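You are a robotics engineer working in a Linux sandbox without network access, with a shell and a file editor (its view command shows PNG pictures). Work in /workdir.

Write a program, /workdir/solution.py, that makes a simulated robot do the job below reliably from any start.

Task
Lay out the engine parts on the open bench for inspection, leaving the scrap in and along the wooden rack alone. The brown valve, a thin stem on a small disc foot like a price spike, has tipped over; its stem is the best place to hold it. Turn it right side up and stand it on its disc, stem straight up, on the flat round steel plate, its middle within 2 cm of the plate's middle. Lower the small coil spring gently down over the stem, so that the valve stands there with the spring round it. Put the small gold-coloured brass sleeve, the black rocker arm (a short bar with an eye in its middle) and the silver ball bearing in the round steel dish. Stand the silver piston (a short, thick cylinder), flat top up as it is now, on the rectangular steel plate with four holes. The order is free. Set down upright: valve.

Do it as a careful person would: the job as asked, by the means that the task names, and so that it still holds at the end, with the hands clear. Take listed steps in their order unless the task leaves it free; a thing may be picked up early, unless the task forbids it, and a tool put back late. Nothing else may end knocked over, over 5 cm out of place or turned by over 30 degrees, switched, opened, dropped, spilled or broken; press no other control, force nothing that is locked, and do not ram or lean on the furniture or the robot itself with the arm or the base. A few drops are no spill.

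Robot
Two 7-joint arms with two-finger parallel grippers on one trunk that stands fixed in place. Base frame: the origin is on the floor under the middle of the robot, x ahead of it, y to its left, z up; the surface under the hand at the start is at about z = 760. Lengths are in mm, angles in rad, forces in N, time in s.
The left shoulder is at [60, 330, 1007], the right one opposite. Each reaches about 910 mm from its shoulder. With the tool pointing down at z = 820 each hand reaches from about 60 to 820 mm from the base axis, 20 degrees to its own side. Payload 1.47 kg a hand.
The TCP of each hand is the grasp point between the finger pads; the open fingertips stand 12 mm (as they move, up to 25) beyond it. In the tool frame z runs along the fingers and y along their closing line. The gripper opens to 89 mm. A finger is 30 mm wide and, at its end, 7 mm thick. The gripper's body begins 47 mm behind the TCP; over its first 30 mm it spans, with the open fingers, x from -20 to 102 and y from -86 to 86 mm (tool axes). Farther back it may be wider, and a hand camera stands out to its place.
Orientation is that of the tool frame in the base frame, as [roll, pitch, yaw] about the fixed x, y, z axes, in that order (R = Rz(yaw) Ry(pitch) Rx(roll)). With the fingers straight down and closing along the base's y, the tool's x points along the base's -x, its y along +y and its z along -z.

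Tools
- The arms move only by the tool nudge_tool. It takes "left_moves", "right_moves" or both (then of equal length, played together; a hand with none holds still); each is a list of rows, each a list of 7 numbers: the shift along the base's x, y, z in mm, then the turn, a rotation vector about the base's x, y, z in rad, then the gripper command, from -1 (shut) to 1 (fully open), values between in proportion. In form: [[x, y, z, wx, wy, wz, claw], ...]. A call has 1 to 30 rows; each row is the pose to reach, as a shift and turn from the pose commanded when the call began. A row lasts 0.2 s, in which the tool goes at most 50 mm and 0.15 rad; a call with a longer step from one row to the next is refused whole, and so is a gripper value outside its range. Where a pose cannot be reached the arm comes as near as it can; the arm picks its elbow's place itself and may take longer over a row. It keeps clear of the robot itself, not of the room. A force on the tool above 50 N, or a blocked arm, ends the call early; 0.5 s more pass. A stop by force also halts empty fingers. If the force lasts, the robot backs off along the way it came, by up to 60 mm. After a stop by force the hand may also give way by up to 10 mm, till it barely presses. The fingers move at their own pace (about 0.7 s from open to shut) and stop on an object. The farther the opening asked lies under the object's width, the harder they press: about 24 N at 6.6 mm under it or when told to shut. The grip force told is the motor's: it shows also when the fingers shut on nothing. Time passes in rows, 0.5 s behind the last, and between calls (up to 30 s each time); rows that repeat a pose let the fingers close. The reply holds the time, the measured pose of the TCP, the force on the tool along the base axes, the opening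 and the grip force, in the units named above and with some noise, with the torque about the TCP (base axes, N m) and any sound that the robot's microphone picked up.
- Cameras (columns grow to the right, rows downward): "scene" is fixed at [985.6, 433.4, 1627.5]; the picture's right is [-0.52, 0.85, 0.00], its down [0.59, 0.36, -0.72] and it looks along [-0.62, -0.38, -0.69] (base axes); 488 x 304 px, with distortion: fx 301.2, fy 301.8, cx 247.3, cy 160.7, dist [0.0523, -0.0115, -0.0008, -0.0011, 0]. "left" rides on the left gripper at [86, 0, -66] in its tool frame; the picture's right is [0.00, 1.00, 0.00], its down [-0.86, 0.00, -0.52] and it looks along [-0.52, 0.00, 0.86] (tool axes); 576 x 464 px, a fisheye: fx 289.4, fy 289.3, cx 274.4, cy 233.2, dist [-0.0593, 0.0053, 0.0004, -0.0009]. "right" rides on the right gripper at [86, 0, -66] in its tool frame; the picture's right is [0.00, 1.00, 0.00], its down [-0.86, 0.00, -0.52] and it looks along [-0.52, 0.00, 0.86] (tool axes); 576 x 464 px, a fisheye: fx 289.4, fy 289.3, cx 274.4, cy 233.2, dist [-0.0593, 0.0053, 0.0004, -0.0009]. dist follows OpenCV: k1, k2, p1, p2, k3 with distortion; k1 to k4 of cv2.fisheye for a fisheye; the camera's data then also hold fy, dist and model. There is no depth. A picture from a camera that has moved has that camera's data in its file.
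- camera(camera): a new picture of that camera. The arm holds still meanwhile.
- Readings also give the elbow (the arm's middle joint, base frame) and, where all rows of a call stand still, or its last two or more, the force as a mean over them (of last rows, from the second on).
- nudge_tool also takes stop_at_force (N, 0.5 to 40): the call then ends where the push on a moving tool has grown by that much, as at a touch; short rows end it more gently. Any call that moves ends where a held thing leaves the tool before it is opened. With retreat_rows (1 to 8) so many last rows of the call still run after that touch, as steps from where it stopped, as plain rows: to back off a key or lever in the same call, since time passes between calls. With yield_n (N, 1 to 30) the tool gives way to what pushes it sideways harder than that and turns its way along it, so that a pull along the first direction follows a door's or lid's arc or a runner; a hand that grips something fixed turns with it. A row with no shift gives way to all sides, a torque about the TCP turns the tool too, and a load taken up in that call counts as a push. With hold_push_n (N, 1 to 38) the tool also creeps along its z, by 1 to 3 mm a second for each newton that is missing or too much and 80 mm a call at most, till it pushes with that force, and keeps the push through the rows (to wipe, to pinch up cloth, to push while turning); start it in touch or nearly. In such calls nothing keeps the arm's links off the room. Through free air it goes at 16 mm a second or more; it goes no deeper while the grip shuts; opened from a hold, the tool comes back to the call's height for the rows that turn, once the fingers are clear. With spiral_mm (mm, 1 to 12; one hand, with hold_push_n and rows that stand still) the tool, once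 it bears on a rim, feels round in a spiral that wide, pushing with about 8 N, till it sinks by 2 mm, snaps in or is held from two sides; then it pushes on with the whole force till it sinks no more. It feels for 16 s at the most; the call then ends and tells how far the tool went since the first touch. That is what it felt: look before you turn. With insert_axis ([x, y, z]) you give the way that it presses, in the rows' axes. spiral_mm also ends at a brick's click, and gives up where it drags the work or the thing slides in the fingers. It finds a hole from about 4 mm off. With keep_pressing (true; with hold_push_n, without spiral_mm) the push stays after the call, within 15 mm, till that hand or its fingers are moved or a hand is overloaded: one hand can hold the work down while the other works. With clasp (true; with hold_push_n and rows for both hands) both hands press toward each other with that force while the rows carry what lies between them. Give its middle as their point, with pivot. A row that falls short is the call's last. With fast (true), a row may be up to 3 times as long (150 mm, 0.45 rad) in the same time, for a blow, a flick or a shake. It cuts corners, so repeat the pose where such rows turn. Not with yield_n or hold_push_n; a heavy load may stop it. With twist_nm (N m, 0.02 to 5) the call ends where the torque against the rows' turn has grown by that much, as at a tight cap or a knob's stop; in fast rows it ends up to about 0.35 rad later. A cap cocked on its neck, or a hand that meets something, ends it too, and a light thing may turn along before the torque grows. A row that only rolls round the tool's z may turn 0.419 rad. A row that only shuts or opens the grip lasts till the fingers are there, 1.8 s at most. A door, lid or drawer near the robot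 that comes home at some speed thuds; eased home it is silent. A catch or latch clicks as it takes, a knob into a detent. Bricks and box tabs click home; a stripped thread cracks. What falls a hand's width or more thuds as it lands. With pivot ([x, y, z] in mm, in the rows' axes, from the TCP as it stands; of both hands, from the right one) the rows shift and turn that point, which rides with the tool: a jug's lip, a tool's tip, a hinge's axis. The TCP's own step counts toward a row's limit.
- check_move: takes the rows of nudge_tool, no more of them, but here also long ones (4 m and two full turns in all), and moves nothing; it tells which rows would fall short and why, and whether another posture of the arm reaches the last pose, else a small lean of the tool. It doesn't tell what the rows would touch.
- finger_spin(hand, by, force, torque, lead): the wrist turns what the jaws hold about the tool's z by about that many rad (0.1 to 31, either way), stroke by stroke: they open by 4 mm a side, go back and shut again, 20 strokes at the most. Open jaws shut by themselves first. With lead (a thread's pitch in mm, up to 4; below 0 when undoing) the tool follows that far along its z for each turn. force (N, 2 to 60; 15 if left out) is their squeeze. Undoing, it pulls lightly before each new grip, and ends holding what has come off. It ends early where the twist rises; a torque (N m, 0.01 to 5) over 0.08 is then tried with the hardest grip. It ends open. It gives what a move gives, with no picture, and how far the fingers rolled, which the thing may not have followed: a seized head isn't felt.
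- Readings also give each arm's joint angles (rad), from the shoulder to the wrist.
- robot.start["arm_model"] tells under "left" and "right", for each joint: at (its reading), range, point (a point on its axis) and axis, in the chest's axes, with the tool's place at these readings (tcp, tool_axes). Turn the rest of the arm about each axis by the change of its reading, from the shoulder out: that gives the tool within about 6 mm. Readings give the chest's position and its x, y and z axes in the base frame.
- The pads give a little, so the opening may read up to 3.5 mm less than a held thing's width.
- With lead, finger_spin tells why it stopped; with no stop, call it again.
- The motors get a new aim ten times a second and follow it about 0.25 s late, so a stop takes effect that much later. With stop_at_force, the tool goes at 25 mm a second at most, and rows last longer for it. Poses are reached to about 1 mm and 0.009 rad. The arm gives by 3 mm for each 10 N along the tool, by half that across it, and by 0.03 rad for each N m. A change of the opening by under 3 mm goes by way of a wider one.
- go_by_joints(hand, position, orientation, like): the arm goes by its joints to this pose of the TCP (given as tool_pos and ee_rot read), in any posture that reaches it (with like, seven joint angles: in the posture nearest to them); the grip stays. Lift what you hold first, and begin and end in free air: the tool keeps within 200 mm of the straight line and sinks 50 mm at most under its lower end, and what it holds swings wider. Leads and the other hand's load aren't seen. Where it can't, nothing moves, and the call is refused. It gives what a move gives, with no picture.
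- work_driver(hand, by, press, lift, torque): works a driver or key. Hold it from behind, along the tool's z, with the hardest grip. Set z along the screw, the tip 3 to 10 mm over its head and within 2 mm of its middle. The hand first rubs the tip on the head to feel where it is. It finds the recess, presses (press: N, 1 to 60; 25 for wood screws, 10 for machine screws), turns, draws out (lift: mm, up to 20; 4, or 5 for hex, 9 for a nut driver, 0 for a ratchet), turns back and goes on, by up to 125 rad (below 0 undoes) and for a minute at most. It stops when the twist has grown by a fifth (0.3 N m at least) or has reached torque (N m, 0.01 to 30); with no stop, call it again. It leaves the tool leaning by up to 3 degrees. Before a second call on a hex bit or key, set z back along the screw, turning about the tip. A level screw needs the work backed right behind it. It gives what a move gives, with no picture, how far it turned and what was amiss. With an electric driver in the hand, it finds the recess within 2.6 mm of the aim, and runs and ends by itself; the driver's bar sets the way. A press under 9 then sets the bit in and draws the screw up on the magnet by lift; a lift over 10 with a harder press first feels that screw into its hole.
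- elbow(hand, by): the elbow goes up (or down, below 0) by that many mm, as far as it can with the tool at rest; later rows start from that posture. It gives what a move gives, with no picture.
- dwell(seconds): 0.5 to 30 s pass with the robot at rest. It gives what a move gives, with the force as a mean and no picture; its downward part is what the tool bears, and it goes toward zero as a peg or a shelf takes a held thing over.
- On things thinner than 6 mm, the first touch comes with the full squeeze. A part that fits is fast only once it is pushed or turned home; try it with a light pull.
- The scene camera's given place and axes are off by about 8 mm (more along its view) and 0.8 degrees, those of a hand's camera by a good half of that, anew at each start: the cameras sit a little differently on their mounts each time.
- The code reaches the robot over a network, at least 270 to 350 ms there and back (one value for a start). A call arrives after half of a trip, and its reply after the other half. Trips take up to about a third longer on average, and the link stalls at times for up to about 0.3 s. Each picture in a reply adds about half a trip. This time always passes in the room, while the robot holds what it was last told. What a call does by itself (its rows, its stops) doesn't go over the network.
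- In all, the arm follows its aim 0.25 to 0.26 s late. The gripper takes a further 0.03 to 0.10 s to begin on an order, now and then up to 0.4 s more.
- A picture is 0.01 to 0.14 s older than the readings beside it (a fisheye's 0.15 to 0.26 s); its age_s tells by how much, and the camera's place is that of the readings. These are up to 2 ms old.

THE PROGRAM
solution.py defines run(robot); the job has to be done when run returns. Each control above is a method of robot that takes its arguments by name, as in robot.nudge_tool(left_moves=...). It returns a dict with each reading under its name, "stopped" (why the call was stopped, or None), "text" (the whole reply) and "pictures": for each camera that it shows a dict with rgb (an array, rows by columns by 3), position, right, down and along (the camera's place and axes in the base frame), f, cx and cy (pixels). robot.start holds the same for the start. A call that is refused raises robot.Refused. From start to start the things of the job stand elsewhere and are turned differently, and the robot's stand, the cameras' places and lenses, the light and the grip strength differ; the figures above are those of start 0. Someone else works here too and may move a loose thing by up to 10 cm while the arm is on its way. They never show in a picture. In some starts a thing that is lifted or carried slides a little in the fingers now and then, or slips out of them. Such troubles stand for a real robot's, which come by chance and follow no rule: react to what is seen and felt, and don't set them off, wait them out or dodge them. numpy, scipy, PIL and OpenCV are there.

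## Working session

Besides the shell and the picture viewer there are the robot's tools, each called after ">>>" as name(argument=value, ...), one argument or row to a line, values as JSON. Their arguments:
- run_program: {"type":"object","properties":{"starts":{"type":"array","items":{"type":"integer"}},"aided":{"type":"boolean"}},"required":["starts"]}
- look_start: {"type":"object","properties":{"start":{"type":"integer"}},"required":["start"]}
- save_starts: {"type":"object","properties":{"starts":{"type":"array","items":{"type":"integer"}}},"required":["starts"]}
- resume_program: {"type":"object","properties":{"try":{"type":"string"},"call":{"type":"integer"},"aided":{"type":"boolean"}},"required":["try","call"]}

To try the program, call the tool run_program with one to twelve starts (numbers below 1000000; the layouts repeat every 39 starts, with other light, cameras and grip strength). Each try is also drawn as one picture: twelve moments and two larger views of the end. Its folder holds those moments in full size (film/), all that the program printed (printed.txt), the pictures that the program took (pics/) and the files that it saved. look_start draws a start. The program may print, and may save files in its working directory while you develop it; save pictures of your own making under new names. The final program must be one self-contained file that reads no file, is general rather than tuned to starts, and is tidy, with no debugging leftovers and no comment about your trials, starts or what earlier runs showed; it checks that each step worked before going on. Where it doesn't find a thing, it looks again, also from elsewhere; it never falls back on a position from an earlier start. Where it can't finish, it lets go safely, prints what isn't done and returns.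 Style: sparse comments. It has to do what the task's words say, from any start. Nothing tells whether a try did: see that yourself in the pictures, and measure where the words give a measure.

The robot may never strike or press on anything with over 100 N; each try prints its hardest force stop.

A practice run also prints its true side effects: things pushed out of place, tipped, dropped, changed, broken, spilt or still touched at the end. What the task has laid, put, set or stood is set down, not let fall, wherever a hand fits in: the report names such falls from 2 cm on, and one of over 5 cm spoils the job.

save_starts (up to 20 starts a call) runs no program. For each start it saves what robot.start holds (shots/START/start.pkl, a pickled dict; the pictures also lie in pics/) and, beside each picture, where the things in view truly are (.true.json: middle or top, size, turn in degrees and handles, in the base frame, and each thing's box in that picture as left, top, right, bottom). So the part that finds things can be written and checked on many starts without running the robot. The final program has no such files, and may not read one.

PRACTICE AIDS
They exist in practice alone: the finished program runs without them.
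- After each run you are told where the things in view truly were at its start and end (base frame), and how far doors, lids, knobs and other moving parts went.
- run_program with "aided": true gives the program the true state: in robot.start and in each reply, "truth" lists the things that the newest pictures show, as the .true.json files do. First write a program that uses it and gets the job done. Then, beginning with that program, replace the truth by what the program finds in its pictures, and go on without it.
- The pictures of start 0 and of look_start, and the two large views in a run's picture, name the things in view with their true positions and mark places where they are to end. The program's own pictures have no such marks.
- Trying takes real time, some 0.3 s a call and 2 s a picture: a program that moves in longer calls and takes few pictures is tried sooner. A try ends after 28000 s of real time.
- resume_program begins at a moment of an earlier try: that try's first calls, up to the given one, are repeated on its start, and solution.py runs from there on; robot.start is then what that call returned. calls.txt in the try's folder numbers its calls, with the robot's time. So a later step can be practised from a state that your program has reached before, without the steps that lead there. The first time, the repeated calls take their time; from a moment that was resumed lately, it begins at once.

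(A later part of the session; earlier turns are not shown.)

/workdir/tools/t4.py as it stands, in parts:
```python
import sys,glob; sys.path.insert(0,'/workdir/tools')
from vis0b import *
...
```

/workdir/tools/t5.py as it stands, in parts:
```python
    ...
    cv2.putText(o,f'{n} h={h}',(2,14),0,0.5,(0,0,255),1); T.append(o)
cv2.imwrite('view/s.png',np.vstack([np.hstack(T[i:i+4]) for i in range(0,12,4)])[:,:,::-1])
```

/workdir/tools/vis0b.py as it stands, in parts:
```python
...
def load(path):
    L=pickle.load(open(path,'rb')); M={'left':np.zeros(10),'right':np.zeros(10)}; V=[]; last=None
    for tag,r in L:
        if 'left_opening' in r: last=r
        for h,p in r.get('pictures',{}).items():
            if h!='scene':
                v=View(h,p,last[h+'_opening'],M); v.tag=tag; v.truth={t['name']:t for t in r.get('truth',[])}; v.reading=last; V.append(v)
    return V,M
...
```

```bash
cd /workdir && for s in 39 40 46 50 53 54 56 57 59 60 61 63; do echo "#### $s"; grep -E -B1 -A1 "LOST|MOVED|TILTED" runs/007_start$s/notes.txt | grep -v '^--' | sed 's/chest position.*//; s/stopped in row/row/; s/array//' | cut -c1-250; done
```

```text
#### 39
go right t 31.1 pos [ 661.4 -143.9  991.9] err [ 1.4 -3.9  1.9] open 88.9 0.0 F [-0.6, 0.2, -0.6]   
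  MOVED cover screw [821.0, 574.0, 828.0] [783.0, 609.0, 828.0] 0 t 34.9 L [700.5, 360.5, 989.0] R [379.3, -295.5, 988.6]
go right t 34.9 pos [ 379.3 -295.5  988.6] err [-0.7  4.5 -1.4] open 88.9 0.1 F [0.6, 0.2, 0.3]   
#### 40
go left t 23.0 pos [539.4 169.2 988.2] err [-0.6 -0.8 -1.8] open 88.8 0.2 F [0.8, -0.5, -0.1]   
  MOVED cover screw [821.0, 474.0, 828.0] [782.0, 510.0, 828.0] 0 t 26.4 L [700.3, 359.5, 990.1] R [539.4, -339.5, 989.6]
go left t 26.4 pos [700.3 359.5 990.1] err [ 0.3 -0.5  0.1] open 88.8 0.0 F [0.9, -0.6, 0.4]   
  MOVED cover screw [782.0, 510.0, 828.0] [821.0, 474.0, 828.0] 0 t 28.9 L [700.1, 359.5, 990.7] R [659.6, -140.3, 988.1]
  MOVED cover screw [821.0, 474.0, 828.0] [782.0, 510.0, 828.0] 0 t 28.9 L [700.1, 359.5, 990.7] R [659.6, -140.3, 988.1]
go right t 28.9 pos [ 659.6 -140.3  988.1] err [-0.4 -0.3 -1.9] open 88.8 0.0 F [1.0, 0.0, -0.4]   
#### 46
go left t 23.7 pos [539.2 169.8 990. ] err [-0.8 -0.2  0. ] open 89.0 0.0 F [0.3, 0.6, -0.5]   
  MOVED cover screw [821.0, 524.0, 828.0] [783.0, 559.0, 828.0] 0 t 27.3 L [700.1, 360.4, 989.8] R [540.6, -340.0, 990.6]
go left t 27.3 pos [700.1 360.4 989.8] err [ 0.1  0.4 -0.2] open 89.0 0.0 F [0.9, -0.4, -0.2]   
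  MOVED cover screw [783.0, 559.0, 828.0] [821.0, 524.0, 828.0] 0 t 29.8 L [699.7, 360.3, 990.3] R [660.4, -138.6, 990.8]
  MOVED cover screw [821.0, 524.0, 828.0] [783.0, 559.0, 828.0] 0 t 29.8 L [699.7, 360.3, 990.3] R [660.4, -138.6, 990.8]
go right t 29.8 pos [ 660.4 -138.6  990.8] err [0.4 1.4 0.8] open 89.0 0.0 F [-0.2, -0.8, 0.0]   
lift left t 199.1 pos [469.9 -77.2 881.9] err [-1.1 -0.2  0. ] open 0.4 21.5 F [-0.2, -0.2, -0.4] (([-154.4,   14.9,   95.9]), 172) row 6 (left hand): the held thing left the tool; the commanded pose is now the measured one 
LOST piston ['chest axes: [[1.0, 0.0, 0.0], [0.0, 1.0, 0.0], [0.0, 0.0, 1.0]]', 'row 6 (left hand): the held thing left the tool; the commanded pose is now the measured one']
{'name': 'piston', 'centre': [527.0, 67.0, 786.0], 'size': [53.0, 53.0, 45.0], 'yaw': 59.0, 'tilt': 172, 'foot_top_z': [758.0, 814.0]}
hover piston left t 209.2 pos [496.7  57.7 874.7] err [-1.6 -0.4 -0.3] open 70.1 0.0 F [0.2, 0.9, 0.2]   
TILTED piston {'name': 'piston', 'centre': [527.0, 67.0, 786.0], 'size': [53.0, 53.0, 45.0], 'yaw': 59.0, 'tilt': 172, 'foot_top_z': [758.0, 814.0]}
go left t 213.5 pos [ 260.   469.2 1080.2] err [ 0.  -0.8  0.2] open 70.1 0.1 F [-0.2, 0.9, 0.7]   
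close right t 225.9 pos [ 564.9 -520.8  787.2] err [ -11.1 -128.8  -10. ] open 0.0 17.5 F [0.2, 0.1, -0.3] (([  -5.7, -129.1,    9.4]), 0)  
LOST valve spring ['
{'name': 'valve spring', 'centre': [576.0, -392.0, 778.0], 'size': [23.0, 23.0, 36.0], 'yaw': 155.0, 'tilt': 0, 'foot_top_z': [760.0, 796.0]}
close right t 242.2 pos [ 565.1 -520.7  787.9] err [ -10.9 -128.7   -9.3] open 0.2 18.3 F [0.7, 0.4, -0.2] (([  -6.3, -129. ,   10.1]), 0)  
LOST valve spring ['
{'name': 'valve spring', 'centre': [576.0, -392.0, 778.0], 'size': [23.0, 23.0, 36.0], 'yaw': 155.0, 'tilt': 0, 'foot_top_z': [760.0, 796.0]}
close right t 258.4 pos [ 564.5 -519.3  787.6] err [ -11.5 -127.3   -9.6] open 0.0 15.1 F [0.4, -0.1, -0.4] (([  -5.5, -127.7,   10.1]), 0)  
LOST valve spring ['
{'name': 'valve spring', 'centre': [576.0, -392.0, 778.0], 'size': [23.0, 23.0, 36.0], 'yaw': 155.0, 'tilt': 0, 'foot_top_z': [760.0, 796.0]}
close right t 274.8 pos [ 564.  -519.8  786. ] err [ -12.  -127.8  -11.2] open 0.0 15.9 F [-0.9, -0.1, 0.2] (([  -5.1, -128.2,    8.5]), 0)  
LOST valve spring ['
{'name': 'valve spring', 'centre': [576.0, -392.0, 778.0], 'size': [23.0, 23.0, 36.0], 'yaw': 155.0, 'tilt': 0, 'foot_top_z': [760.0, 796.0]}
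#### 50
go left t 23.3 pos [539.4 170.3 988.8] err [-0.6  0.3 -1.2] open 88.5 0.1 F [0.1, 0.2, -0.4]   
  MOVED cover screw [821.0, 474.0, 828.0] [782.0, 510.0, 828.0] 0 t 26.8 L [700.7, 360.0, 990.9] R [540.0, -340.1, 991.0]
go left t 26.8 pos [700.7 360.  990.9] err [0.7 0.  0.9] open 88.5 0.1 F [-0.1, -0.8, -0.9]   
  MOVED cover screw [782.0, 510.0, 828.0] [821.0, 474.0, 828.0] 0 t 29.2 L [700.5, 359.3, 991.2] R [661.6, -141.1, 990.6]
  MOVED cover screw [821.0, 474.0, 828.0] [782.0, 510.0, 828.0] 0 t 29.2 L [700.5, 359.3, 991.2] R [661.6, -141.1, 990.6]
go right t 29.2 pos [ 661.6 -141.1  990.6] err [ 1.6 -1.1  0.6] open 88.6 0.1 F [-0.3, -0.7, -0.3]   
carry right t 260.1 pos [ 492.6 -219.6  882.9] err [-0.7 -0.5  0.7] open 0.0 14.8 F [-0.7, 0.8, -0.4] (([ 81.8, 100. , 104. ]), 0) row 8 (right hand): the held thing left the tool; the commanded pose is now the measured one 
LOST valve spring ['chest axes: [[1.0, 0.0, 0.0005], [0.0, 1.0, -0.0001], [-0.0005, 0.0001, 1.0]]', 'row 8 (right hand): the held thing left the tool; the commanded pose is now the measured one']
{'name': 'valve spring', 'centre': [574.0, -319.0, 778.0], 'size': [23.0, 23.0, 36.0], 'yaw': -114.0, 'tilt': 0, 'foot_top_z': [760.0, 796.0]}
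#### 53
go right t 29.3 pos [ 659.2 -138.5  991.7] err [-0.8  1.5  1.7] open 89.1 0.0 F [-0.6, 0.0, -0.4]   
  MOVED cover screw [821.0, 574.0, 828.0] [783.0, 609.0, 828.0] 0 t 33.2 L [698.7, 360.7, 990.8] R [379.1, -299.0, 989.4]
go right t 33.2 pos [ 379.1 -299.   989.4] err [-0.9  1.  -0.6] open 89.1 0.0 F [0.3, -0.6, -0.7]   
   contact at 0.1
  MOVED steel parts dish [305.0, 381.0, 773.0] [308.0, 381.0, 773.0] 0 t 100.3 L [328.7, 381.3, 791.3] R [259.3, -469.2, 1079.6]
open left t 100.3 pos [328.7 381.3 791.3] err [-0.3  0.3  0. ] open 28.0 0.0 F [-0.3, 0.0, 0.4] (([-0.7, -2.2, 16.3]), 0)  
lift left t 151.0 pos [458.2 -16.9 877.4] err [-0.8 -0.9  0. ] open 0.1 21.3 F [0.3, 0.3, 0.7] (([ -9.2,   0.4, 107.4]), 0) row 6 (left hand): the held thing left the tool; the commanded pose is now the measured one 
LOST brass bush ['chest axes: [[1.0, 0.0, 0.0], [0.0, 1.0, 0.0], [0.0, 0.0, 1.0]]', 'row 6 (left hand): the held thing left the tool; the commanded pose is now the measured one']
{'name': 'brass bush', 'centre': [449.0, -17.0, 770.0], 'size': [22.0, 22.0, 20.0], 'yaw': 120.0, 'tilt': 0, 'foot_top_z': [760.0, 780.0]}
carry left t 171.7 pos [346.  226.2 877.2] err [-2.7 -1.1 -0. ] open 0.1 20.8 F [-0.6, 1.2, -0.2] (([-43.7, 131. , 107. ]), 0) row 11 (left hand): the held thing left the tool; the commanded pose is now the measured one 
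LOST brass bush ['chest axes: [[1.0, 0.0003, 0.0007], [-0.0003, 1.0, -0.0011], [-0.0007, 0.0011, 1.0]]', 'row 11 (left hand): the held thing left the tool; the commanded pose is now the measured one']
{'name': 'brass bush', 'centre': [412.0, 105.0, 770.0], 'size': [22.0, 22.0, 20.0], 'yaw': 147.0, 'tilt': 0, 'foot_top_z': [760.0, 780.0]}
lift left t 190.8 pos [410.4 103.  875.4] err [-1.6 -2.   0. ] open 0.1 21.7 F [-0.3, 0.2, -0.2] (([ -2. , -70.3, 105.5]), 180) row 6 (left hand): the held thing left the tool; the commanded pose is now the measured one 
LOST brass bush ['chest axes: [[1.0, 0.0, 0.0], [0.0, 1.0, 0.0], [0.0, 0.0, 1.0]]', 'row 6 (left hand): the held thing left the tool; the commanded pose is now the measured one']
{'name': 'brass bush', 'centre': [402.0, 173.0, 770.0], 'size': [22.0, 22.0, 20.0], 'yaw': -138.0, 'tilt': 180, 'foot_top_z': [760.0, 780.0]}
hover brass bush left t 200.7 pos [421.2 193.  875.4] err [-1.7 -1.5  0.4] open 40.1 0.1 F [0.2, 0.0, 0.1]   
TILTED brass bush {'name': 'brass bush', 'centre': [402.0, 173.0, 770.0], 'size': [22.0, 22.0, 20.0], 'yaw': -138.0, 'tilt': 180, 'foot_top_z': [760.0, 780.0]}
===== piston left
#### 54
go left t 23.5 pos [539.8 166.2 989.2] err [-0.2 -3.8 -0.8] open 88.9 0.0 F [0.2, 0.7, 0.8]   
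  MOVED cover screw [821.0, 474.0, 828.0] [782.0, 510.0, 828.0] 0 t 27.3 L [698.3, 361.6, 990.5] R [537.4, -340.8, 989.8]
go left t 27.3 pos [698.3 361.6 990.5] err [-1.7  1.6  0.5] open 88.9 0.1 F [-0.5, 0.0, -0.7]   
  MOVED cover screw [782.0, 510.0, 828.0] [821.0, 474.0, 828.0] 0 t 29.7 L [698.1, 361.6, 990.7] R [659.2, -141.4, 988.0]
  MOVED cover screw [821.0, 474.0, 828.0] [782.0, 510.0, 828.0] 0 t 29.7 L [698.1, 361.6, 990.7] R [659.2, -141.4, 988.0]
go right t 29.7 pos [ 659.2 -141.4  988. ] err [-0.8 -1.4 -2. ] open 89.0 0.1 F [-0.1, 0.6, 0.3]   
over right t 116.5 pos [ 342.  -379.4  863.4] err [ 1.   0.6 -1.6] open 59.6 0.1 F [-0.7, -1.0, -0.2]   
  MOVED ball bearing [341.0, -380.0, 766.0] [385.0, -332.0, 766.0] 0 t 120.7 L [263.5, 470.8, 1079.3] R [340.7, -381.1, 786.1]
down right t 120.7 pos [ 340.7 -381.1  786.1] err [-0.3 -1.1  0.1] open 59.6 0.2 F [1.2, 0.3, -0.5]   
#### 56
go left t 23.2 pos [539.9 172.  992.9] err [-0.1  2.   2.9] open 88.9 0.0 F [-0.1, 0.8, -0.7]   
  MOVED cover screw [821.0, 524.0, 828.0] [783.0, 559.0, 828.0] 0 t 26.7 L [699.8, 359.4, 988.0] R [537.0, -339.2, 990.6]
go left t 26.7 pos [699.8 359.4 988. ] err [-0.2 -0.6 -2. ] open 88.9 0.0 F [-0.9, -0.1, 0.9]   
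  MOVED cover screw [783.0, 559.0, 828.0] [821.0, 524.0, 828.0] 0 t 29.1 L [699.9, 358.9, 988.9] R [657.0, -135.3, 992.9]
  MOVED cover screw [821.0, 524.0, 828.0] [783.0, 559.0, 828.0] 0 t 29.1 L [699.9, 358.9, 988.9] R [657.0, -135.3, 992.9]
go right t 29.1 pos [ 657.  -135.3  992.9] err [-3.   4.7  2.9] open 88.7 0.0 F [-1.0, 0.0, -0.1]   
  MOVED cover screw [783.0, 559.0, 828.0] [821.0, 524.0, 828.0] 0 t 29.1 L [699.9, 358.9, 988.9] R [657.0, -135.3, 992.9]
  MOVED cover screw [821.0, 524.0, 828.0] [783.0, 559.0, 828.0] 0 t 29.1 L [699.9, 358.9, 988.9] R [657.0, -135.3, 992.9]
  MOVED cover screw [783.0, 559.0, 828.0] [821.0, 524.0, 828.0] 0 t 29.1 L [699.9, 358.9, 988.9] R [657.0, -135.3, 992.9]
  MOVED cover screw [821.0, 524.0, 828.0] [783.0, 559.0, 828.0] 0 t 29.1 L [699.9, 358.9, 988.9] R [657.0, -135.3, 992.9]
  MOVED cover screw [783.0, 559.0, 828.0] [821.0, 524.0, 828.0] 0 t 33.1 L [699.9, 358.4, 989.0] R [377.9, -300.5, 989.1]
  MOVED cover screw [821.0, 524.0, 828.0] [783.0, 559.0, 828.0] 0 t 33.1 L [699.9, 358.4, 989.0] R [377.9, -300.5, 989.1]
go right t 33.1 pos [ 377.9 -300.5  989.1] err [-2.1 -0.5 -0.9] open 88.7 0.1 F [0.1, 0.3, 0.0]   
#### 57
go right t 30.1 pos [ 660.3 -139.6  989.4] err [ 0.3  0.4 -0.6] open 89.0 0.1 F [-0.4, 1.1, 0.0]   
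  MOVED cover screw [821.0, 574.0, 828.0] [783.0, 609.0, 828.0] 0 t 34.1 L [699.4, 360.3, 988.4] R [379.7, -300.0, 987.6]
go right t 34.1 pos [ 379.7 -300.   987.6] err [-0.3  0.  -2.4] open 89.0 0.1 F [0.3, 0.4, 0.2]   
lift left t 150.7 pos [ 363.  -111.6  877.7] err [0.  0.4 0.5] open 0.1 22.3 F [-0.6, 0.6, 0.6] (([  1.5, -40.5,  94.7]), 119)  
LOST brass bush ['
{'name': 'brass bush', 'centre': [365.0, -60.0, 771.0], 'size': [22.0, 22.0, 20.0], 'yaw': 179.0, 'tilt': 90, 'foot_top_z': [756.0, 786.0]}
hover brass bush left t 160.2 pos [383.2 -35.7 874.6] err [-0.4  0.8 -0.4] open 39.9 0.1 F [-0.9, -0.3, -0.1]   
TILTED brass bush {'name': 'brass bush', 'centre': [365.0, -60.0, 771.0], 'size': [22.0, 22.0, 20.0], 'yaw': 179.0, 'tilt': 90, 'foot_top_z': [756.0, 786.0]}
===== piston left
#### 59
go left t 22.9 pos [540.  168.  988.4] err [ 0.  -2.  -1.6] open 89.0 0.0 F [-0.1, -0.1, 0.3]   
  MOVED cover screw [783.0, 559.0, 828.0] [821.0, 524.0, 828.0] 0 t 26.3 L [699.9, 361.0, 990.4] R [540.5, -339.6, 988.3]
  MOVED cover screw [821.0, 524.0, 828.0] [783.0, 559.0, 828.0] 0 t 26.3 L [699.9, 361.0, 990.4] R [540.5, -339.6, 988.3]
go left t 26.3 pos [699.9 361.  990.4] err [-0.1  1.   0.4] open 89.0 0.1 F [0.8, 0.1, 0.3]   
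  MOVED cover screw [783.0, 559.0, 828.0] [821.0, 524.0, 828.0] 0 t 29.3 L [699.9, 360.4, 990.5] R [661.0, -141.3, 991.0]
  MOVED cover screw [821.0, 524.0, 828.0] [783.0, 559.0, 828.0] 0 t 29.3 L [699.9, 360.4, 990.5] R [661.0, -141.3, 991.0]
go right t 29.3 pos [ 661.  -141.3  991. ] err [ 1.  -1.3  1. ] open 88.9 0.1 F [0.5, -0.9, 0.3]   
over left t 78.0 pos [281.1 286.2 864.3] err [ 1.1  0.2 -0.7] open 40.0 0.1 F [-0.3, -0.5, 1.0]   
  MOVED rocker arm [280.0, 286.0, 771.0] [299.0, 359.0, 771.0] 0 t 82.1 L [280.0, 286.2, 788.5] R [260.7, -471.0, 1078.6]
down left t 82.1 pos [280.  286.2 788.5] err [0.  0.2 1.3] open 40.0 0.1 F [0.0, -0.5, -0.9]   
lift left t 129.9 pos [ 309.3 -203.6  871.3] err [-0.7  0.4  0. ] open 0.0 22.5 F [-0.2, -0.1, -0.1] (([  1.1,   1.6, 105.3]), 0) row 6 (left hand): the held thing left the tool; the commanded pose is now the measured one 
LOST ball bearing ['chest axes: [[1.0, 0.0, 0.0], [0.0, 1.0, 0.0], [0.0, 0.0, 1.0]]', 'row 6 (left hand): the held thing left the tool; the commanded pose is now the measured one']
{'name': 'ball bearing', 'centre': [308.0, -202.0, 766.0], 'size': [42.0, 42.0, 12.0], 'yaw': 128.0, 'tilt': 0, 'foot_top_z': [760.0, 772.0]}
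carry left t 153.8 pos [329.9  25.3 869.8] err [-1.9  0.2 -1.2] open 0.0 23.3 F [0.8, 0.5, 0.1] (([  2.4,   4.5, 103.8]), 0) row 2 (left hand): the held thing left the tool; the commanded pose is now the measured one 
LOST ball bearing ['chest axes: [[1.0, 0.0001, -0.0001], [-0.0001, 1.0, -0.0004], [0.0001, 0.0004, 1.0]]', 'row 2 (left hand): the held thing left the tool; the commanded pose is now the measured one']
{'name': 'ball bearing', 'centre': [327.0, 21.0, 766.0], 'size': [42.0, 42.0, 12.0], 'yaw': -132.0, 'tilt': 0, 'foot_top_z': [760.0, 772.0]}
#### 60
go left t 23.5 pos [539.4 167.9 989.9] err [-0.6 -2.1 -0.1] open 88.6 0.0 F [0.5, -0.7, -0.8]   
  MOVED cover screw [821.0, 474.0, 828.0] [783.0, 509.0, 828.0] 0 t 26.8 L [700.4, 360.4, 990.3] R [540.2, -338.4, 992.5]
go left t 26.8 pos [700.4 360.4 990.3] err [0.4 0.4 0.3] open 88.6 0.2 F [0.1, -0.6, -1.0]   
  MOVED cover screw [783.0, 509.0, 828.0] [821.0, 474.0, 828.0] 0 t 29.8 L [699.6, 359.7, 990.5] R [659.9, -141.4, 991.3]
  MOVED cover screw [821.0, 474.0, 828.0] [783.0, 509.0, 828.0] 0 t 29.8 L [699.6, 359.7, 990.5] R [659.9, -141.4, 991.3]
go right t 29.8 pos [ 659.9 -141.4  991.3] err [-0.1 -1.4  1.3] open 88.6 0.1 F [0.1, 0.3, -0.6]   
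#### 61
go right t 30.0 pos [ 660.1 -140.   988.2] err [ 0.1  0.  -1.8] open 88.9 0.1 F [-0.7, -0.6, -0.1]   
  MOVED cover screw [821.0, 574.0, 828.0] [783.0, 609.0, 828.0] 0 t 34.2 L [700.2, 358.8, 989.2] R [378.8, -301.7, 989.4]
go right t 34.2 pos [ 378.8 -301.7  989.4] err [-1.2 -1.7 -0.6] open 88.9 0.0 F [-0.2, 0.4, -1.0]   
#### 63
go left t 22.6 pos [539.6 170.2 988.9] err [-0.4  0.2 -1.1] open 88.9 0.0 F [1.3, 0.0, 0.5]   
  MOVED cover screw [833.0, 509.0, 828.0] [871.0, 474.0, 828.0] 0 t 25.9 L [698.3, 360.3, 989.7] R [540.2, -339.9, 988.8]
go left t 25.9 pos [698.3 360.3 989.7] err [-1.7  0.3 -0.3] open 88.9 0.1 F [-0.7, 0.1, -0.3]   
  MOVED cover screw [871.0, 474.0, 828.0] [833.0, 509.0, 828.0] 0 t 28.0 L [698.7, 359.9, 990.1] R [660.7, -138.9, 988.8]
  MOVED cover screw [833.0, 509.0, 828.0] [871.0, 474.0, 828.0] 0 t 28.0 L [698.7, 359.9, 990.1] R [660.7, -138.9, 988.8]
go right t 28.0 pos [ 660.7 -138.9  988.8] err [ 0.7  1.1 -1.2] open 88.9 0.0 F [-1.3, 0.1, 0.2]   
===== rocker arm left
  MOVED cover screw [871.0, 474.0, 828.0] [833.0, 509.0, 828.0] 0 t 75.7 L [584.3, 345.5, 873.8] R [261.0, -470.7, 1079.3]
hover rocker arm left t 75.7 pos [584.3 345.5 873.8] err [-0.6 -0.9 -1.2] open 39.8 0.1 F [1.4, -0.4, 0.2]   
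close right t 213.4 pos [ 577.9 -459.9  795.6] err [-25.1 -50.9  -1.6] open 0.1 16.9 F [-0.4, -0.2, -0.1] (([ 22.3, -52.1,  17.9]), 0)  
LOST valve spring ['
{'name': 'valve spring', 'centre': [603.0, -409.0, 778.0], 'size': [23.0, 23.0, 36.0], 'yaw': -26.0, 'tilt': 0, 'foot_top_z': [760.0, 796.0]}
close right t 228.5 pos [ 578.  -460.5  795.1] err [-25.  -51.5  -2.1] open 0.0 18.2 F [-0.1, -0.1, 0.2] (([ 22.2, -52.7,  17.4]), 0)  
LOST valve spring ['
{'name': 'valve spring', 'centre': [603.0, -409.0, 778.0], 'size': [23.0, 23.0, 36.0], 'yaw': -26.0, 'tilt': 0, 'foot_top_z': [760.0, 796.0]}
close right t 243.7 pos [ 577.1 -460.2  794.6] err [-25.9 -51.2  -2.6] open 0.0 15.9 F [0.8, 0.7, 0.3] (([ 23.2, -52.4,  16.9]), 0)  
LOST valve spring ['
{'name': 'valve spring', 'centre': [603.0, -409.0, 778.0], 'size': [23.0, 23.0, 36.0], 'yaw': -26.0, 'tilt': 0, 'foot_top_z': [760.0, 796.0]}
close right t 258.7 pos [ 578.4 -460.1  796. ] err [-24.6 -51.1  -1.2] open 0.1 14.6 F [-0.3, -0.1, 0.1] (([ 22. , -52.2,  18.2]), 0)  
LOST valve spring ['
{'name': 'valve spring', 'centre': [603.0, -409.0, 778.0], 'size': [23.0, 23.0, 36.0], 'yaw': -26.0, 'tilt': 0, 'foot_top_z': [760.0, 796.0]}
```

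```bash
cd /workdir && python3 - <<'EOF'
import pickle,numpy as np
for s in (46,63):
    L=pickle.load(open(f'runs/007_start{s}/log.pkl','rb'))
    k=[i for i,(t,r) in enumerate(L) if t=='hover valve spring'][0]
    prev=[(t,r) for t,r in L[:k] if 'right_tool_pos' in r][-1]
    print(s,'before',prev[1]['right_tool_pos'],prev[1]['right_ee_rot'],prev[1]['right_joint angles'],prev[1]['right_elbow'])
    for t,r in L[k:k+5]:
        if 'right_tool_pos' in r: print(t,r['right_tool_pos'],r['right_ee_rot'],r['right_joint angles'],r['right_elbow'],r['stopped'],'|',r['text'].split('\n')[-1][:300])
print(L[0][1]['arm_model']['right'])
EOF
for s in 46 53 57 59; do grep -B6 -m1 "LOST" runs/007_start$s/notes.txt | sed 's/chest position.*//; s/stopped in row/row/; s/array//' | cut -c1-200; done
```

```text
46 before [248.8, -598.3, 1069.7] [-3.138, 0.0, 0.41] [1.269, -1.695, -0.536, 2.039, -1.068, 2.527, -0.047] [-4.2, -620.3, 1013.4]
hover valve spring [534.8, -519.0, 863.6] [3.14, -0.003, -0.134] [1.684, -1.691, -1.229, 1.915, -1.574, 1.932, 0.569] [142.1, -617.4, 989.5] None | chest axes: [[1.0, 0.0001, 0.0], [-0.0001, 1.0, 0.0], [0.0, 0.0, 1.0]]
over [564.7, -519.8, 854.3] [-3.14, 0.002, -0.13] [1.765, -1.67, -1.26, 1.803, -1.597, 1.895, 0.538] [166.4, -610.4, 993.0] None | chest axes: [[1.0, 0.0001, 0.0], [-0.0001, 1.0, 0.0], [0.0, 0.0, 1.0]]
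down [564.8, -520.8, 787.0] [-3.14, 0.0, -0.13] [1.717, -1.712, -1.405, 1.843, -1.663, 1.766, 0.531] [152.2, -612.1, 976.5] None | chest axes: [[1.0, 0.0, 0.0], [0.0, 1.0, 0.0], [0.0, 0.0, 1.0]]
63 before [234.5, -520.8, 1078.7] [-3.14, 0.0, 0.49] [1.435, -1.731, -0.408, 2.149, -0.824, 2.58, 0.272] [40.1, -627.5, 1006.5]
hover valve spring [547.4, -460.3, 873.0] [-3.136, 0.002, -0.054] [1.792, -1.682, -1.211, 1.925, -1.548, 1.944, 0.614] [173.0, -605.6, 992.7] None | chest axes: [[1.0, 0.0001, 0.0], [-0.0001, 1.0, 0.0], [0.0, 0.0, 1.0]]
over [577.1, -460.6, 863.3] [-3.138, 0.002, -0.053] [1.868, -1.66, -1.246, 1.817, -1.574, 1.906, 0.583] [193.4, -598.3, 996.7] None | chest axes: [[1.0, 0.0, 0.0], [0.0, 1.0, 0.0], [0.0, 0.0, 1.0]]
down [577.8, -459.9, 795.4] [-3.136, 0.002, -0.054] [1.82, -1.705, -1.393, 1.864, -1.644, 1.778, 0.576] [180.6, -599.4, 974.8] None | chest axes: [[1.0, 0.0, 0.0], [0.0, 1.0, 0.0], [0.0, 0.0, 1.0]]
{'at': [1.38335, -0.41417, -0.56863, 1.45473, -0.24417, 2.02947, -2.39721], 'range': [[-3.05433, 3.05433], [-2.02458, 2.05949], [-3.05433, 3.05433], [-0.05236, 3.15905], [-3.05433, 3.05433], [-1.65806, 3.10669], [-3.05433, 3.05433]], 'point': [[60.0, -330.0, 0.0], [60.0, -330.0, 0.0], [38.0, -445.8, 268.2], [73.4, -411.3, 286.0], [287.4, -239.6, 505.1], [287.4, -239.6, 505.1], [343.4, -188.2, 408.1]], 'axis': [[0.0, 0.0, 1.0], [-0.9825, 0.1863, 0.0], [-0.075, -0.3953, 0.9155], [-0.7361, 0.6413, 0.2167], [0.6595, 0.6074, 0.4428], [-0.6774, 0.7357, -0.0001], [0.0001, -0.0001, -1.0]], 'slides': [False, False, False, False, False, False, False], 'tcp': [343.4, -188.2, 258.3], 'tool_axes': [[-1.0, 0.0002, -0.0001], [0.0002, 1.0, -0.0001], [0.0001, -0.0001, -1.0]]}
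hover piston left t 187.1 pos [484.6 -50.9 874.1] err [-0.  -0.6 -0.9] open 70.3 0.1 F [-0.2, -0.3, 0.5]   
over left t 189.0 pos [470.9 -76.8 864.7] err [-0.1  0.2 -0.3] open 70.3 0.1 F [-0.8, 0.1, -0.1]   
down left t 192.8 pos [471.2 -76.6 796.4] err [ 0.2  0.4 -0.2] open 70.3 0.0 F [0.0, 0.5, 0.6]   
close left t 195.0 pos [471.1 -76.6 796.6] err [ 0.1  0.4 -0. ] open 52.8 28.1 F [0.1, 0.0, 0.2] (([ 0.4, -0.1, 13.6]), 0)  
close left t 196.3 pos [471.1 -76.6 796.6] err [ 0.1  0.4 -0. ] open 52.8 28.1 F [-0.5, 0.7, 0.2] (([ 0.4, -0.1, 13.6]), 0)  
lift left t 199.1 pos [469.9 -77.2 881.9] err [-1.1 -0.2  0. ] open 0.4 21.5 F [-0.2, -0.2, -0.4] (([-154.4,   14.9,   95.9]), 172) row 6 (left hand): the held thing left the tool; the commanded pose 
LOST piston ['chest axes: [[1.0, 0.0, 0.0], [0.0, 1.0, 0.0], [0.0, 0.0, 1.0]]', 'row 6 (left hand): the held thing left the tool; the commanded pose is now the measured one']
hover brass bush left t 139.9 pos [426.2 -15.8 873.2] err [-2.8  0.2 -1.8] open 39.9 0.1 F [0.3, 0.0, -1.4]   
over left t 141.6 pos [457.2 -15.2 863.8] err [-1.8  0.8 -1.2] open 39.9 0.0 F [-0.8, -0.3, -0.1]   
down left t 145.6 pos [458.4 -16.9 792.6] err [-0.6 -0.9  0.4] open 39.9 0.1 F [0.1, -0.3, -0.7]   
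close left t 147.5 pos [458.4 -16.8 792.9] err [-0.6 -0.8  0.7] open 21.9 27.5 F [0.0, -0.6, 0.1] (([ 0.6,  0.3, 22.9]), 0)  
close left t 148.7 pos [458.4 -16.9 792.9] err [-0.6 -0.9  0.7] open 21.9 27.8 F [-0.3, 0.7, -0.1] (([ 0.6,  0.2, 22.9]), 0)  
lift left t 151.0 pos [458.2 -16.9 877.4] err [-0.8 -0.9  0. ] open 0.1 21.3 F [0.3, 0.3, 0.7] (([ -9.2,   0.4, 107.4]), 0) row 6 (left hand): the held thing left the tool; the commanded pose is now t
LOST brass bush ['chest axes: [[1.0, 0.0, 0.0], [0.0, 1.0, 0.0], [0.0, 0.0, 1.0]]', 'row 6 (left hand): the held thing left the tool; the commanded pose is now the measured one']
hover brass bush left t 139.4 pos [ 332.  -111.7  876.3] err [-1.   0.3  1.3] open 39.8 0.1 F [0.1, 0.2, -0.6]   
over left t 141.2 pos [ 361.1 -111.7  865.8] err [-1.9  0.3  0.8] open 39.8 0.0 F [0.0, -0.1, 0.1]   
down left t 145.2 pos [ 361.9 -111.3  793.2] err [-1.1  0.7  1. ] open 39.8 0.1 F [-0.6, 0.7, 0.1]   
close left t 147.3 pos [ 362.  -111.3  793.3] err [-1.   0.7  1.1] open 21.8 27.6 F [-0.1, 1.0, -0.1] (([ 0.9, -0.3, 23.3]), 0)  
close left t 148.6 pos [ 362.  -111.3  793.3] err [-1.   0.7  1.1] open 21.8 28.5 F [0.6, 0.3, -0.1] (([ 0.9, -0.3, 23.3]), 0)  
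lift left t 150.7 pos [ 363.  -111.6  877.7] err [0.  0.4 0.5] open 0.1 22.3 F [-0.6, 0.6, 0.6] (([  1.5, -40.5,  94.7]), 119)  
LOST brass bush ['
hover ball bearing left t 117.2 pos [ 339.7 -205.   874.9] err [-0.3 -1.  -0.1] open 60.1 0.1 F [0.8, 0.7, 0.4]   
over left t 118.9 pos [ 308.2 -206.1  865.9] err [-1.8 -2.1  0.9] open 60.1 0.0 F [-1.0, 0.4, 0.5]   
down left t 123.1 pos [ 309.7 -204.6  788.7] err [-0.3 -0.6  2.7] open 60.1 0.1 F [-1.0, -0.2, 0.9]   
close left t 125.7 pos [ 309.7 -204.8  789.1] err [-0.3 -0.8  3.1] open 41.7 28.1 F [0.6, -0.1, -0.3] (([-0.3, -0.2, 23.1]), 0)  
close left t 126.9 pos [ 309.7 -204.8  789.1] err [-0.3 -0.8  3.1] open 41.7 27.7 F [-0.6, 0.2, 0.3] (([-0.3, -0.2, 23.1]), 0)  
lift left t 129.9 pos [ 309.3 -203.6  871.3] err [-0.7  0.4  0. ] open 0.0 22.5 F [-0.2, -0.1, -0.1] (([  1.1,   1.6, 105.3]), 0) row 6 (left hand): the held thing left the tool; the commanded pose is
LOST ball bearing ['chest axes: [[1.0, 0.0, 0.0], [0.0, 1.0, 0.0], [0.0, 0.0, 1.0]]', 'row 6 (left hand): the held thing left the tool; the commanded pose is now the measured one']
```

View /workdir/runs/007_start46/film.png

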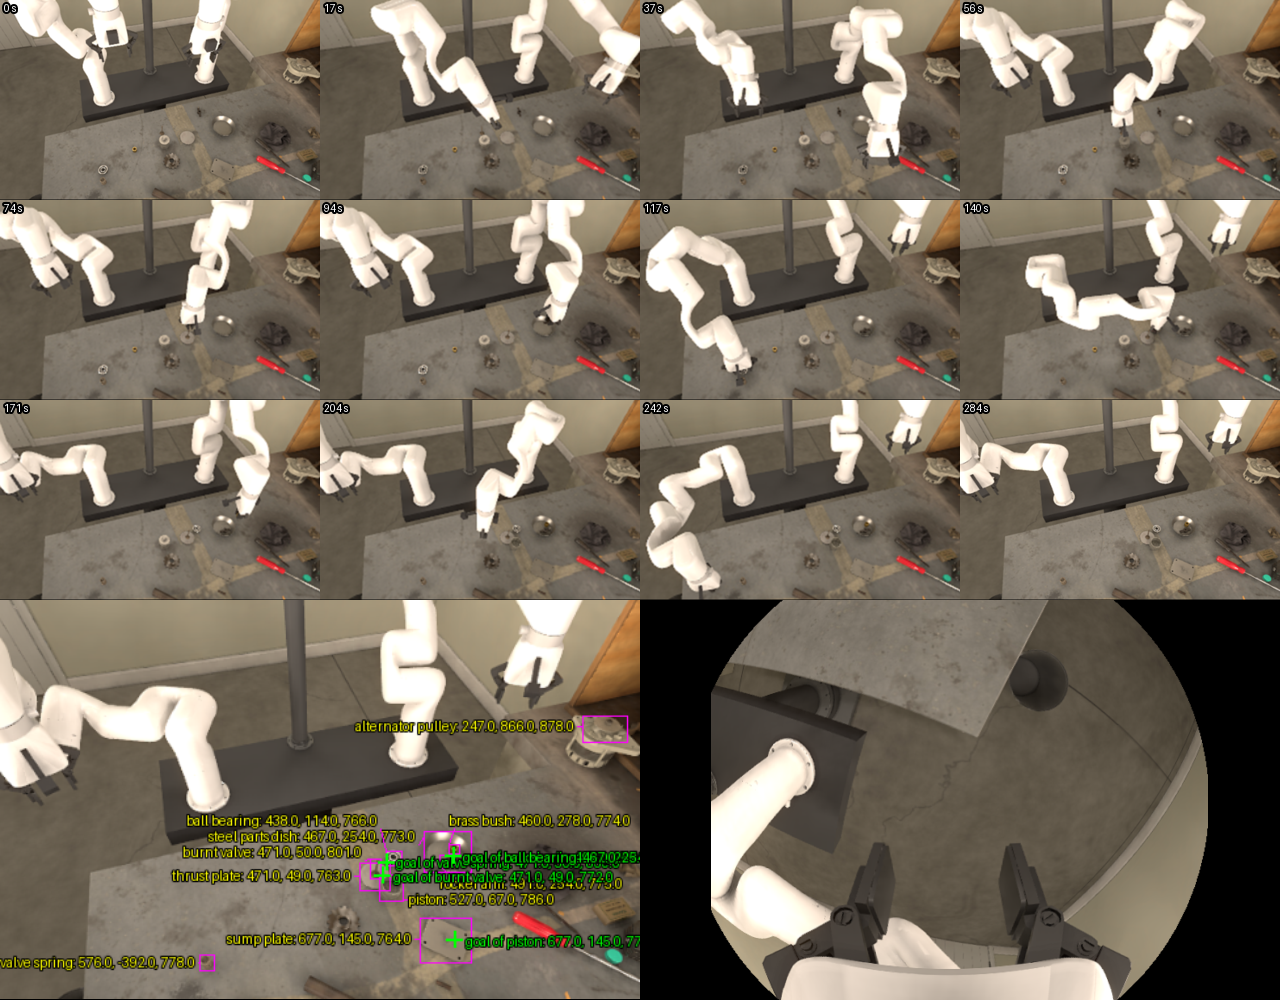

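```bash
cd /workdir && grep -A16 "===== ball" runs/007_start46/notes.txt | sed 's/stopped in row/row/; s/array//' | cut -c1-190; python3 - <<'EOF'
import pickle,numpy as np,glob
L=pickle.load(open(f'runs/007_start46/log.pkl','rb'))
for t,r in L:
    if 'right_tool_pos' in r and 115<r['t']<160: print(t,r['t'],r['right_tool_pos'],r['right_joint angles'],r['right_elbow'],r['stopped'],[l for l in r['text'].split('\n') if ':' not in l[:22] or 'short' in l])
EOF
```

```text
===== ball bearing right
hover ball bearing right t 111.1 pos [ 490.3 -388.4  874.2] err [ 0.3 -1.6 -0.8] open 59.9 0.1 F [0.0, -0.2, 0.1]   
over right t 113.0 pos [ 520.1 -389.9  863.3] err [ 0.1 -1.9 -1.7] open 59.9 0.1 F [0.2, 0.2, 0.0]   
down right t 117.2 pos [ 520.2 -388.8  785.1] err [ 0.2 -0.8 -0.9] open 59.9 0.2 F [-0.4, -1.1, 0.1]   
close right t 119.9 pos [ 520.2 -388.9  785.3] err [ 0.2 -0.9 -0.7] open 41.8 28.1 F [-0.1, -1.5, -0.2] (([-0.1,  0.1, 19.3]), 0)  
close right t 121.2 pos [ 520.2 -388.9  785.3] err [ 0.2 -0.9 -0.7] open 41.8 28.2 F [-0.4, 0.2, 0.4] (([-0.1,  0.1, 19.3]), 0)  
lift right t 123.3 pos [ 520.9 -388.1  870.4] err [ 0.9 -0.1 -0.6] open 41.8 28.0 F [-0.3, -0.2, -1.4] (([ 0.2, -0.1, 19.4]), 0)  
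carry right t 127.3 pos [470.4 -86.3 870.3] err [-0.   0.  -0.7] open 41.8 27.6 F [0.2, -0.5, -0.5] (([-0.2, -0.3, 19.3]), 0)  
carry right t 129.9 pos [436.7 114.  868.3] err [  15.9 -101.3   -2.7] open 41.8 27.8 F [-0.5, -0.1, -1.1] (([ 0.3,  0.1, 19.3]), 0)  
carry right t 131.5 pos [437.2 113.8 869.1] err [ -14.2 -127.3   -1.9] open 41.8 27.6 F [0.0, -0.8, -1.0] (([-0. , -0.3, 19.1]), 0)  
lower right t 135.6 pos [437.7 114.4 796.6] err [ -13.7 -126.7   -1.4] open 41.8 28.5 F [0.2, 0.3, -0.1] (([-0.7, -0.1, 19.6]), 0)  
touch right t 139.3 pos [438.2 114.4 785.6] err [ -13.2 -126.7    0. ] open 41.8 27.9 F [-0.4, 0.4, 0.6] (([-0.3,  0.2, 19.6]), 0) row 11 (right hand): the force on the tool changed by as mu
   contact at -4.4
open right t 140.8 pos [438.3 114.4 785.6] err [ -13.1 -126.7    0. ] open 48.1 0.1 F [0.7, 0.4, 0.4] (([-0.4,  0.2, 19.6]), 0)  
up right t 142.7 pos [440.2 113.4 875.1] err [ -11.2 -127.7   -9.9] open 48.1 0.0 F [-0.6, -0.2, -0.1]   
PLACED {'name': 'ball bearing', 'centre': [438.0, 114.0, 766.0], 'size': [42.0, 42.0, 12.0], 'yaw': -33.0, 'tilt': 0, 'foot_top_z': [760.0, 772.0]}
go right t 148.5 pos [ 248.4 -599.1 1069.6] err [ -11.6 -129.1  -10.4] open 47.7 0.1 F [-0.2, -0.5, 1.0]   
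down 117.2 [520.2, -388.8, 785.1] [1.883, -0.698, -1.969, 2.197, -0.895, 0.867, 0.536] [168.8, -508.7, 1215.7] None ["right joints allow a turn about the tool's z of: [3.142, -3.665]"]
close 119.9 [520.2, -388.9, 785.3] [1.883, -0.698, -1.967, 2.197, -0.895, 0.867, 0.536] [168.6, -509.4, 1215.6] None ["right joints allow a turn about the tool's z of: [3.142, -3.665]"]
close 121.2 [520.2, -388.9, 785.3] [1.883, -0.698, -1.967, 2.197, -0.895, 0.867, 0.536] [168.6, -509.4, 1215.6] None ["right joints allow a turn about the tool's z of: [3.142, -3.665]"]
lift 123.3 [520.9, -388.1, 870.4] [1.7, -0.592, -1.705, 2.159, -0.707, 1.026, 0.428] [131.7, -490.3, 1246.6] None ["right joints allow a turn about the tool's z of: [2.967, -3.84]"]
carry 127.3 [470.4, -86.3, 870.3] [2.429, -0.576, -1.775, 2.114, -0.674, 1.014, 0.686] [221.4, -400.3, 1248.2] None ["right joints allow a turn about the tool's z of: [2.618, -4.014]"]
carry 129.9 [436.7, 114.0, 868.3] [3.063, -1.246, -1.588, 1.602, -1.244, 1.548, 0.942] [340.7, -298.6, 1100.6] None ['right hand out of reach, approached as far as the arm can: row 8 (row 8: joint 1 at its end (1 is at the shoulder); short by 19.0 mm and 0.017 rad)', "right joints allow a turn about the tool's z of: [2.094, -4.014]"]
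carry 131.5 [437.2, 113.8, 869.1] [3.061, -1.244, -1.587, 1.602, -1.243, 1.548, 0.942] [344.5, -296.8, 1099.2] None ['right hand out of reach, approached as far as the arm can: row 1 (row 1: joint 1 at its end (1 is at the shoulder); short by 20.0 mm and 0.0 rad)', "right joints allow a turn about the tool's z of: [2.094, -4.014]"]
lower 135.6 [437.7, 114.4, 796.6] [3.061, -1.347, -1.674, 1.646, -1.351, 1.456, 0.967] [351.8, -297.4, 1067.6] None ["right joints allow a turn about the tool's z of: [2.094, -4.014]"]
touch 139.3 [438.2, 114.4, 785.6] [3.061, -1.382, -1.672, 1.646, -1.386, 1.459, 0.97] [352.8, -300.5, 1057.9] stopped in row 11 (right hand): the force on the tool changed by as much as was asked; the commanded pose now lies on the row's line, as far along as the tool got ["right joints allow a turn about the tool's z of: [2.094, -4.014]", "stopped in row 11 (right hand): the force on the tool changed by as much as was asked; the commanded pose now lies on the row's line, as far along as the tool got"]
open 140.8 [438.3, 114.4, 785.6] [3.061, -1.382, -1.672, 1.644, -1.386, 1.459, 0.97] [352.8, -300.5, 1057.9] None ["right joints allow a turn about the tool's z of: [2.094, -4.014]"]
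up 142.7 [440.2, 113.4, 875.1] [3.061, -1.178, -1.635, 1.597, -1.178, 1.501, 0.927] [333.4, -300.3, 1113.6] None ['right hand out of reach, approached as far as the arm can: row 5 (row 5: joint 1 at its end (1 is at the shoulder); short by 10.0 mm and 0.0 rad)', "right joints allow a turn about the tool's z of: [2.094, -4.014]"]
go 148.5 [248.4, -599.1, 1069.6] [1.271, -1.698, -0.534, 2.039, -1.07, 2.531, -0.047] [-4.2, -620.3, 1013.4] None ["right joints allow a turn about the tool's z of: [4.189, -1.571]"]
hover brass bush 153.6 [248.7, -598.4, 1069.7] [1.271, -1.696, -0.534, 2.039, -1.068, 2.529, -0.045] [-4.2, -620.3, 1013.4] None ["left joints allow a turn about the tool's z of: [1.222, -5.236]"]
over 155.4 [248.6, -598.4, 1069.7] [1.271, -1.696, -0.534, 2.039, -1.068, 2.529, -0.045] [-4.2, -620.3, 1013.4] None ["left joints allow a turn about the tool's z of: [1.222, -5.236]"]
down 159.5 [248.7, -598.4, 1069.7] [1.271, -1.696, -0.536, 2.039, -1.068, 2.529, -0.047] [-4.2, -620.3, 1013.4] None ["left joints allow a turn about the tool's z of: [1.396, -5.236]"]
```

```bash
cd /workdir && cat > tools/t6.py <<'EOF'
import sys,glob; sys.path.insert(0,'/workdir/tools')
from vis0 import *
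T=[]
for s,tags in [(46,['lost piston','hover piston','goal piston','at piston']),(57,['lost brass bush','hover brass bush']),(39,['hover burnt valve','at burnt valve','goal burnt valve','near burnt valve','at valve spring','goal valve spring','near valve spring','placed valve spring','goal ball bearing','near ball bearing','placed brass bush','goal piston','near piston'])]:
    V,M=load(f'runs/007_start{s}/log.pkl')
    for t in tags:
        vs=[v for v in V if v.tag==t]
        if not vs: continue
        v=vs[-1]; im=v.rgb[40:400,70:480].copy(); cv2.putText(im,f'{s} {t}',(2,14),0,0.5,(255,255,0),1); T.append(im)
T=T[:20]
while len(T)%4: T.append(T[0]*0)
cv2.imwrite('view/s.png',np.vstack([np.hstack(T[i:i+4]) for i in range(0,len(T),4)])[:,:,::-1])
EOF
python3 tools/t6.py
```

```text
(no output)
```

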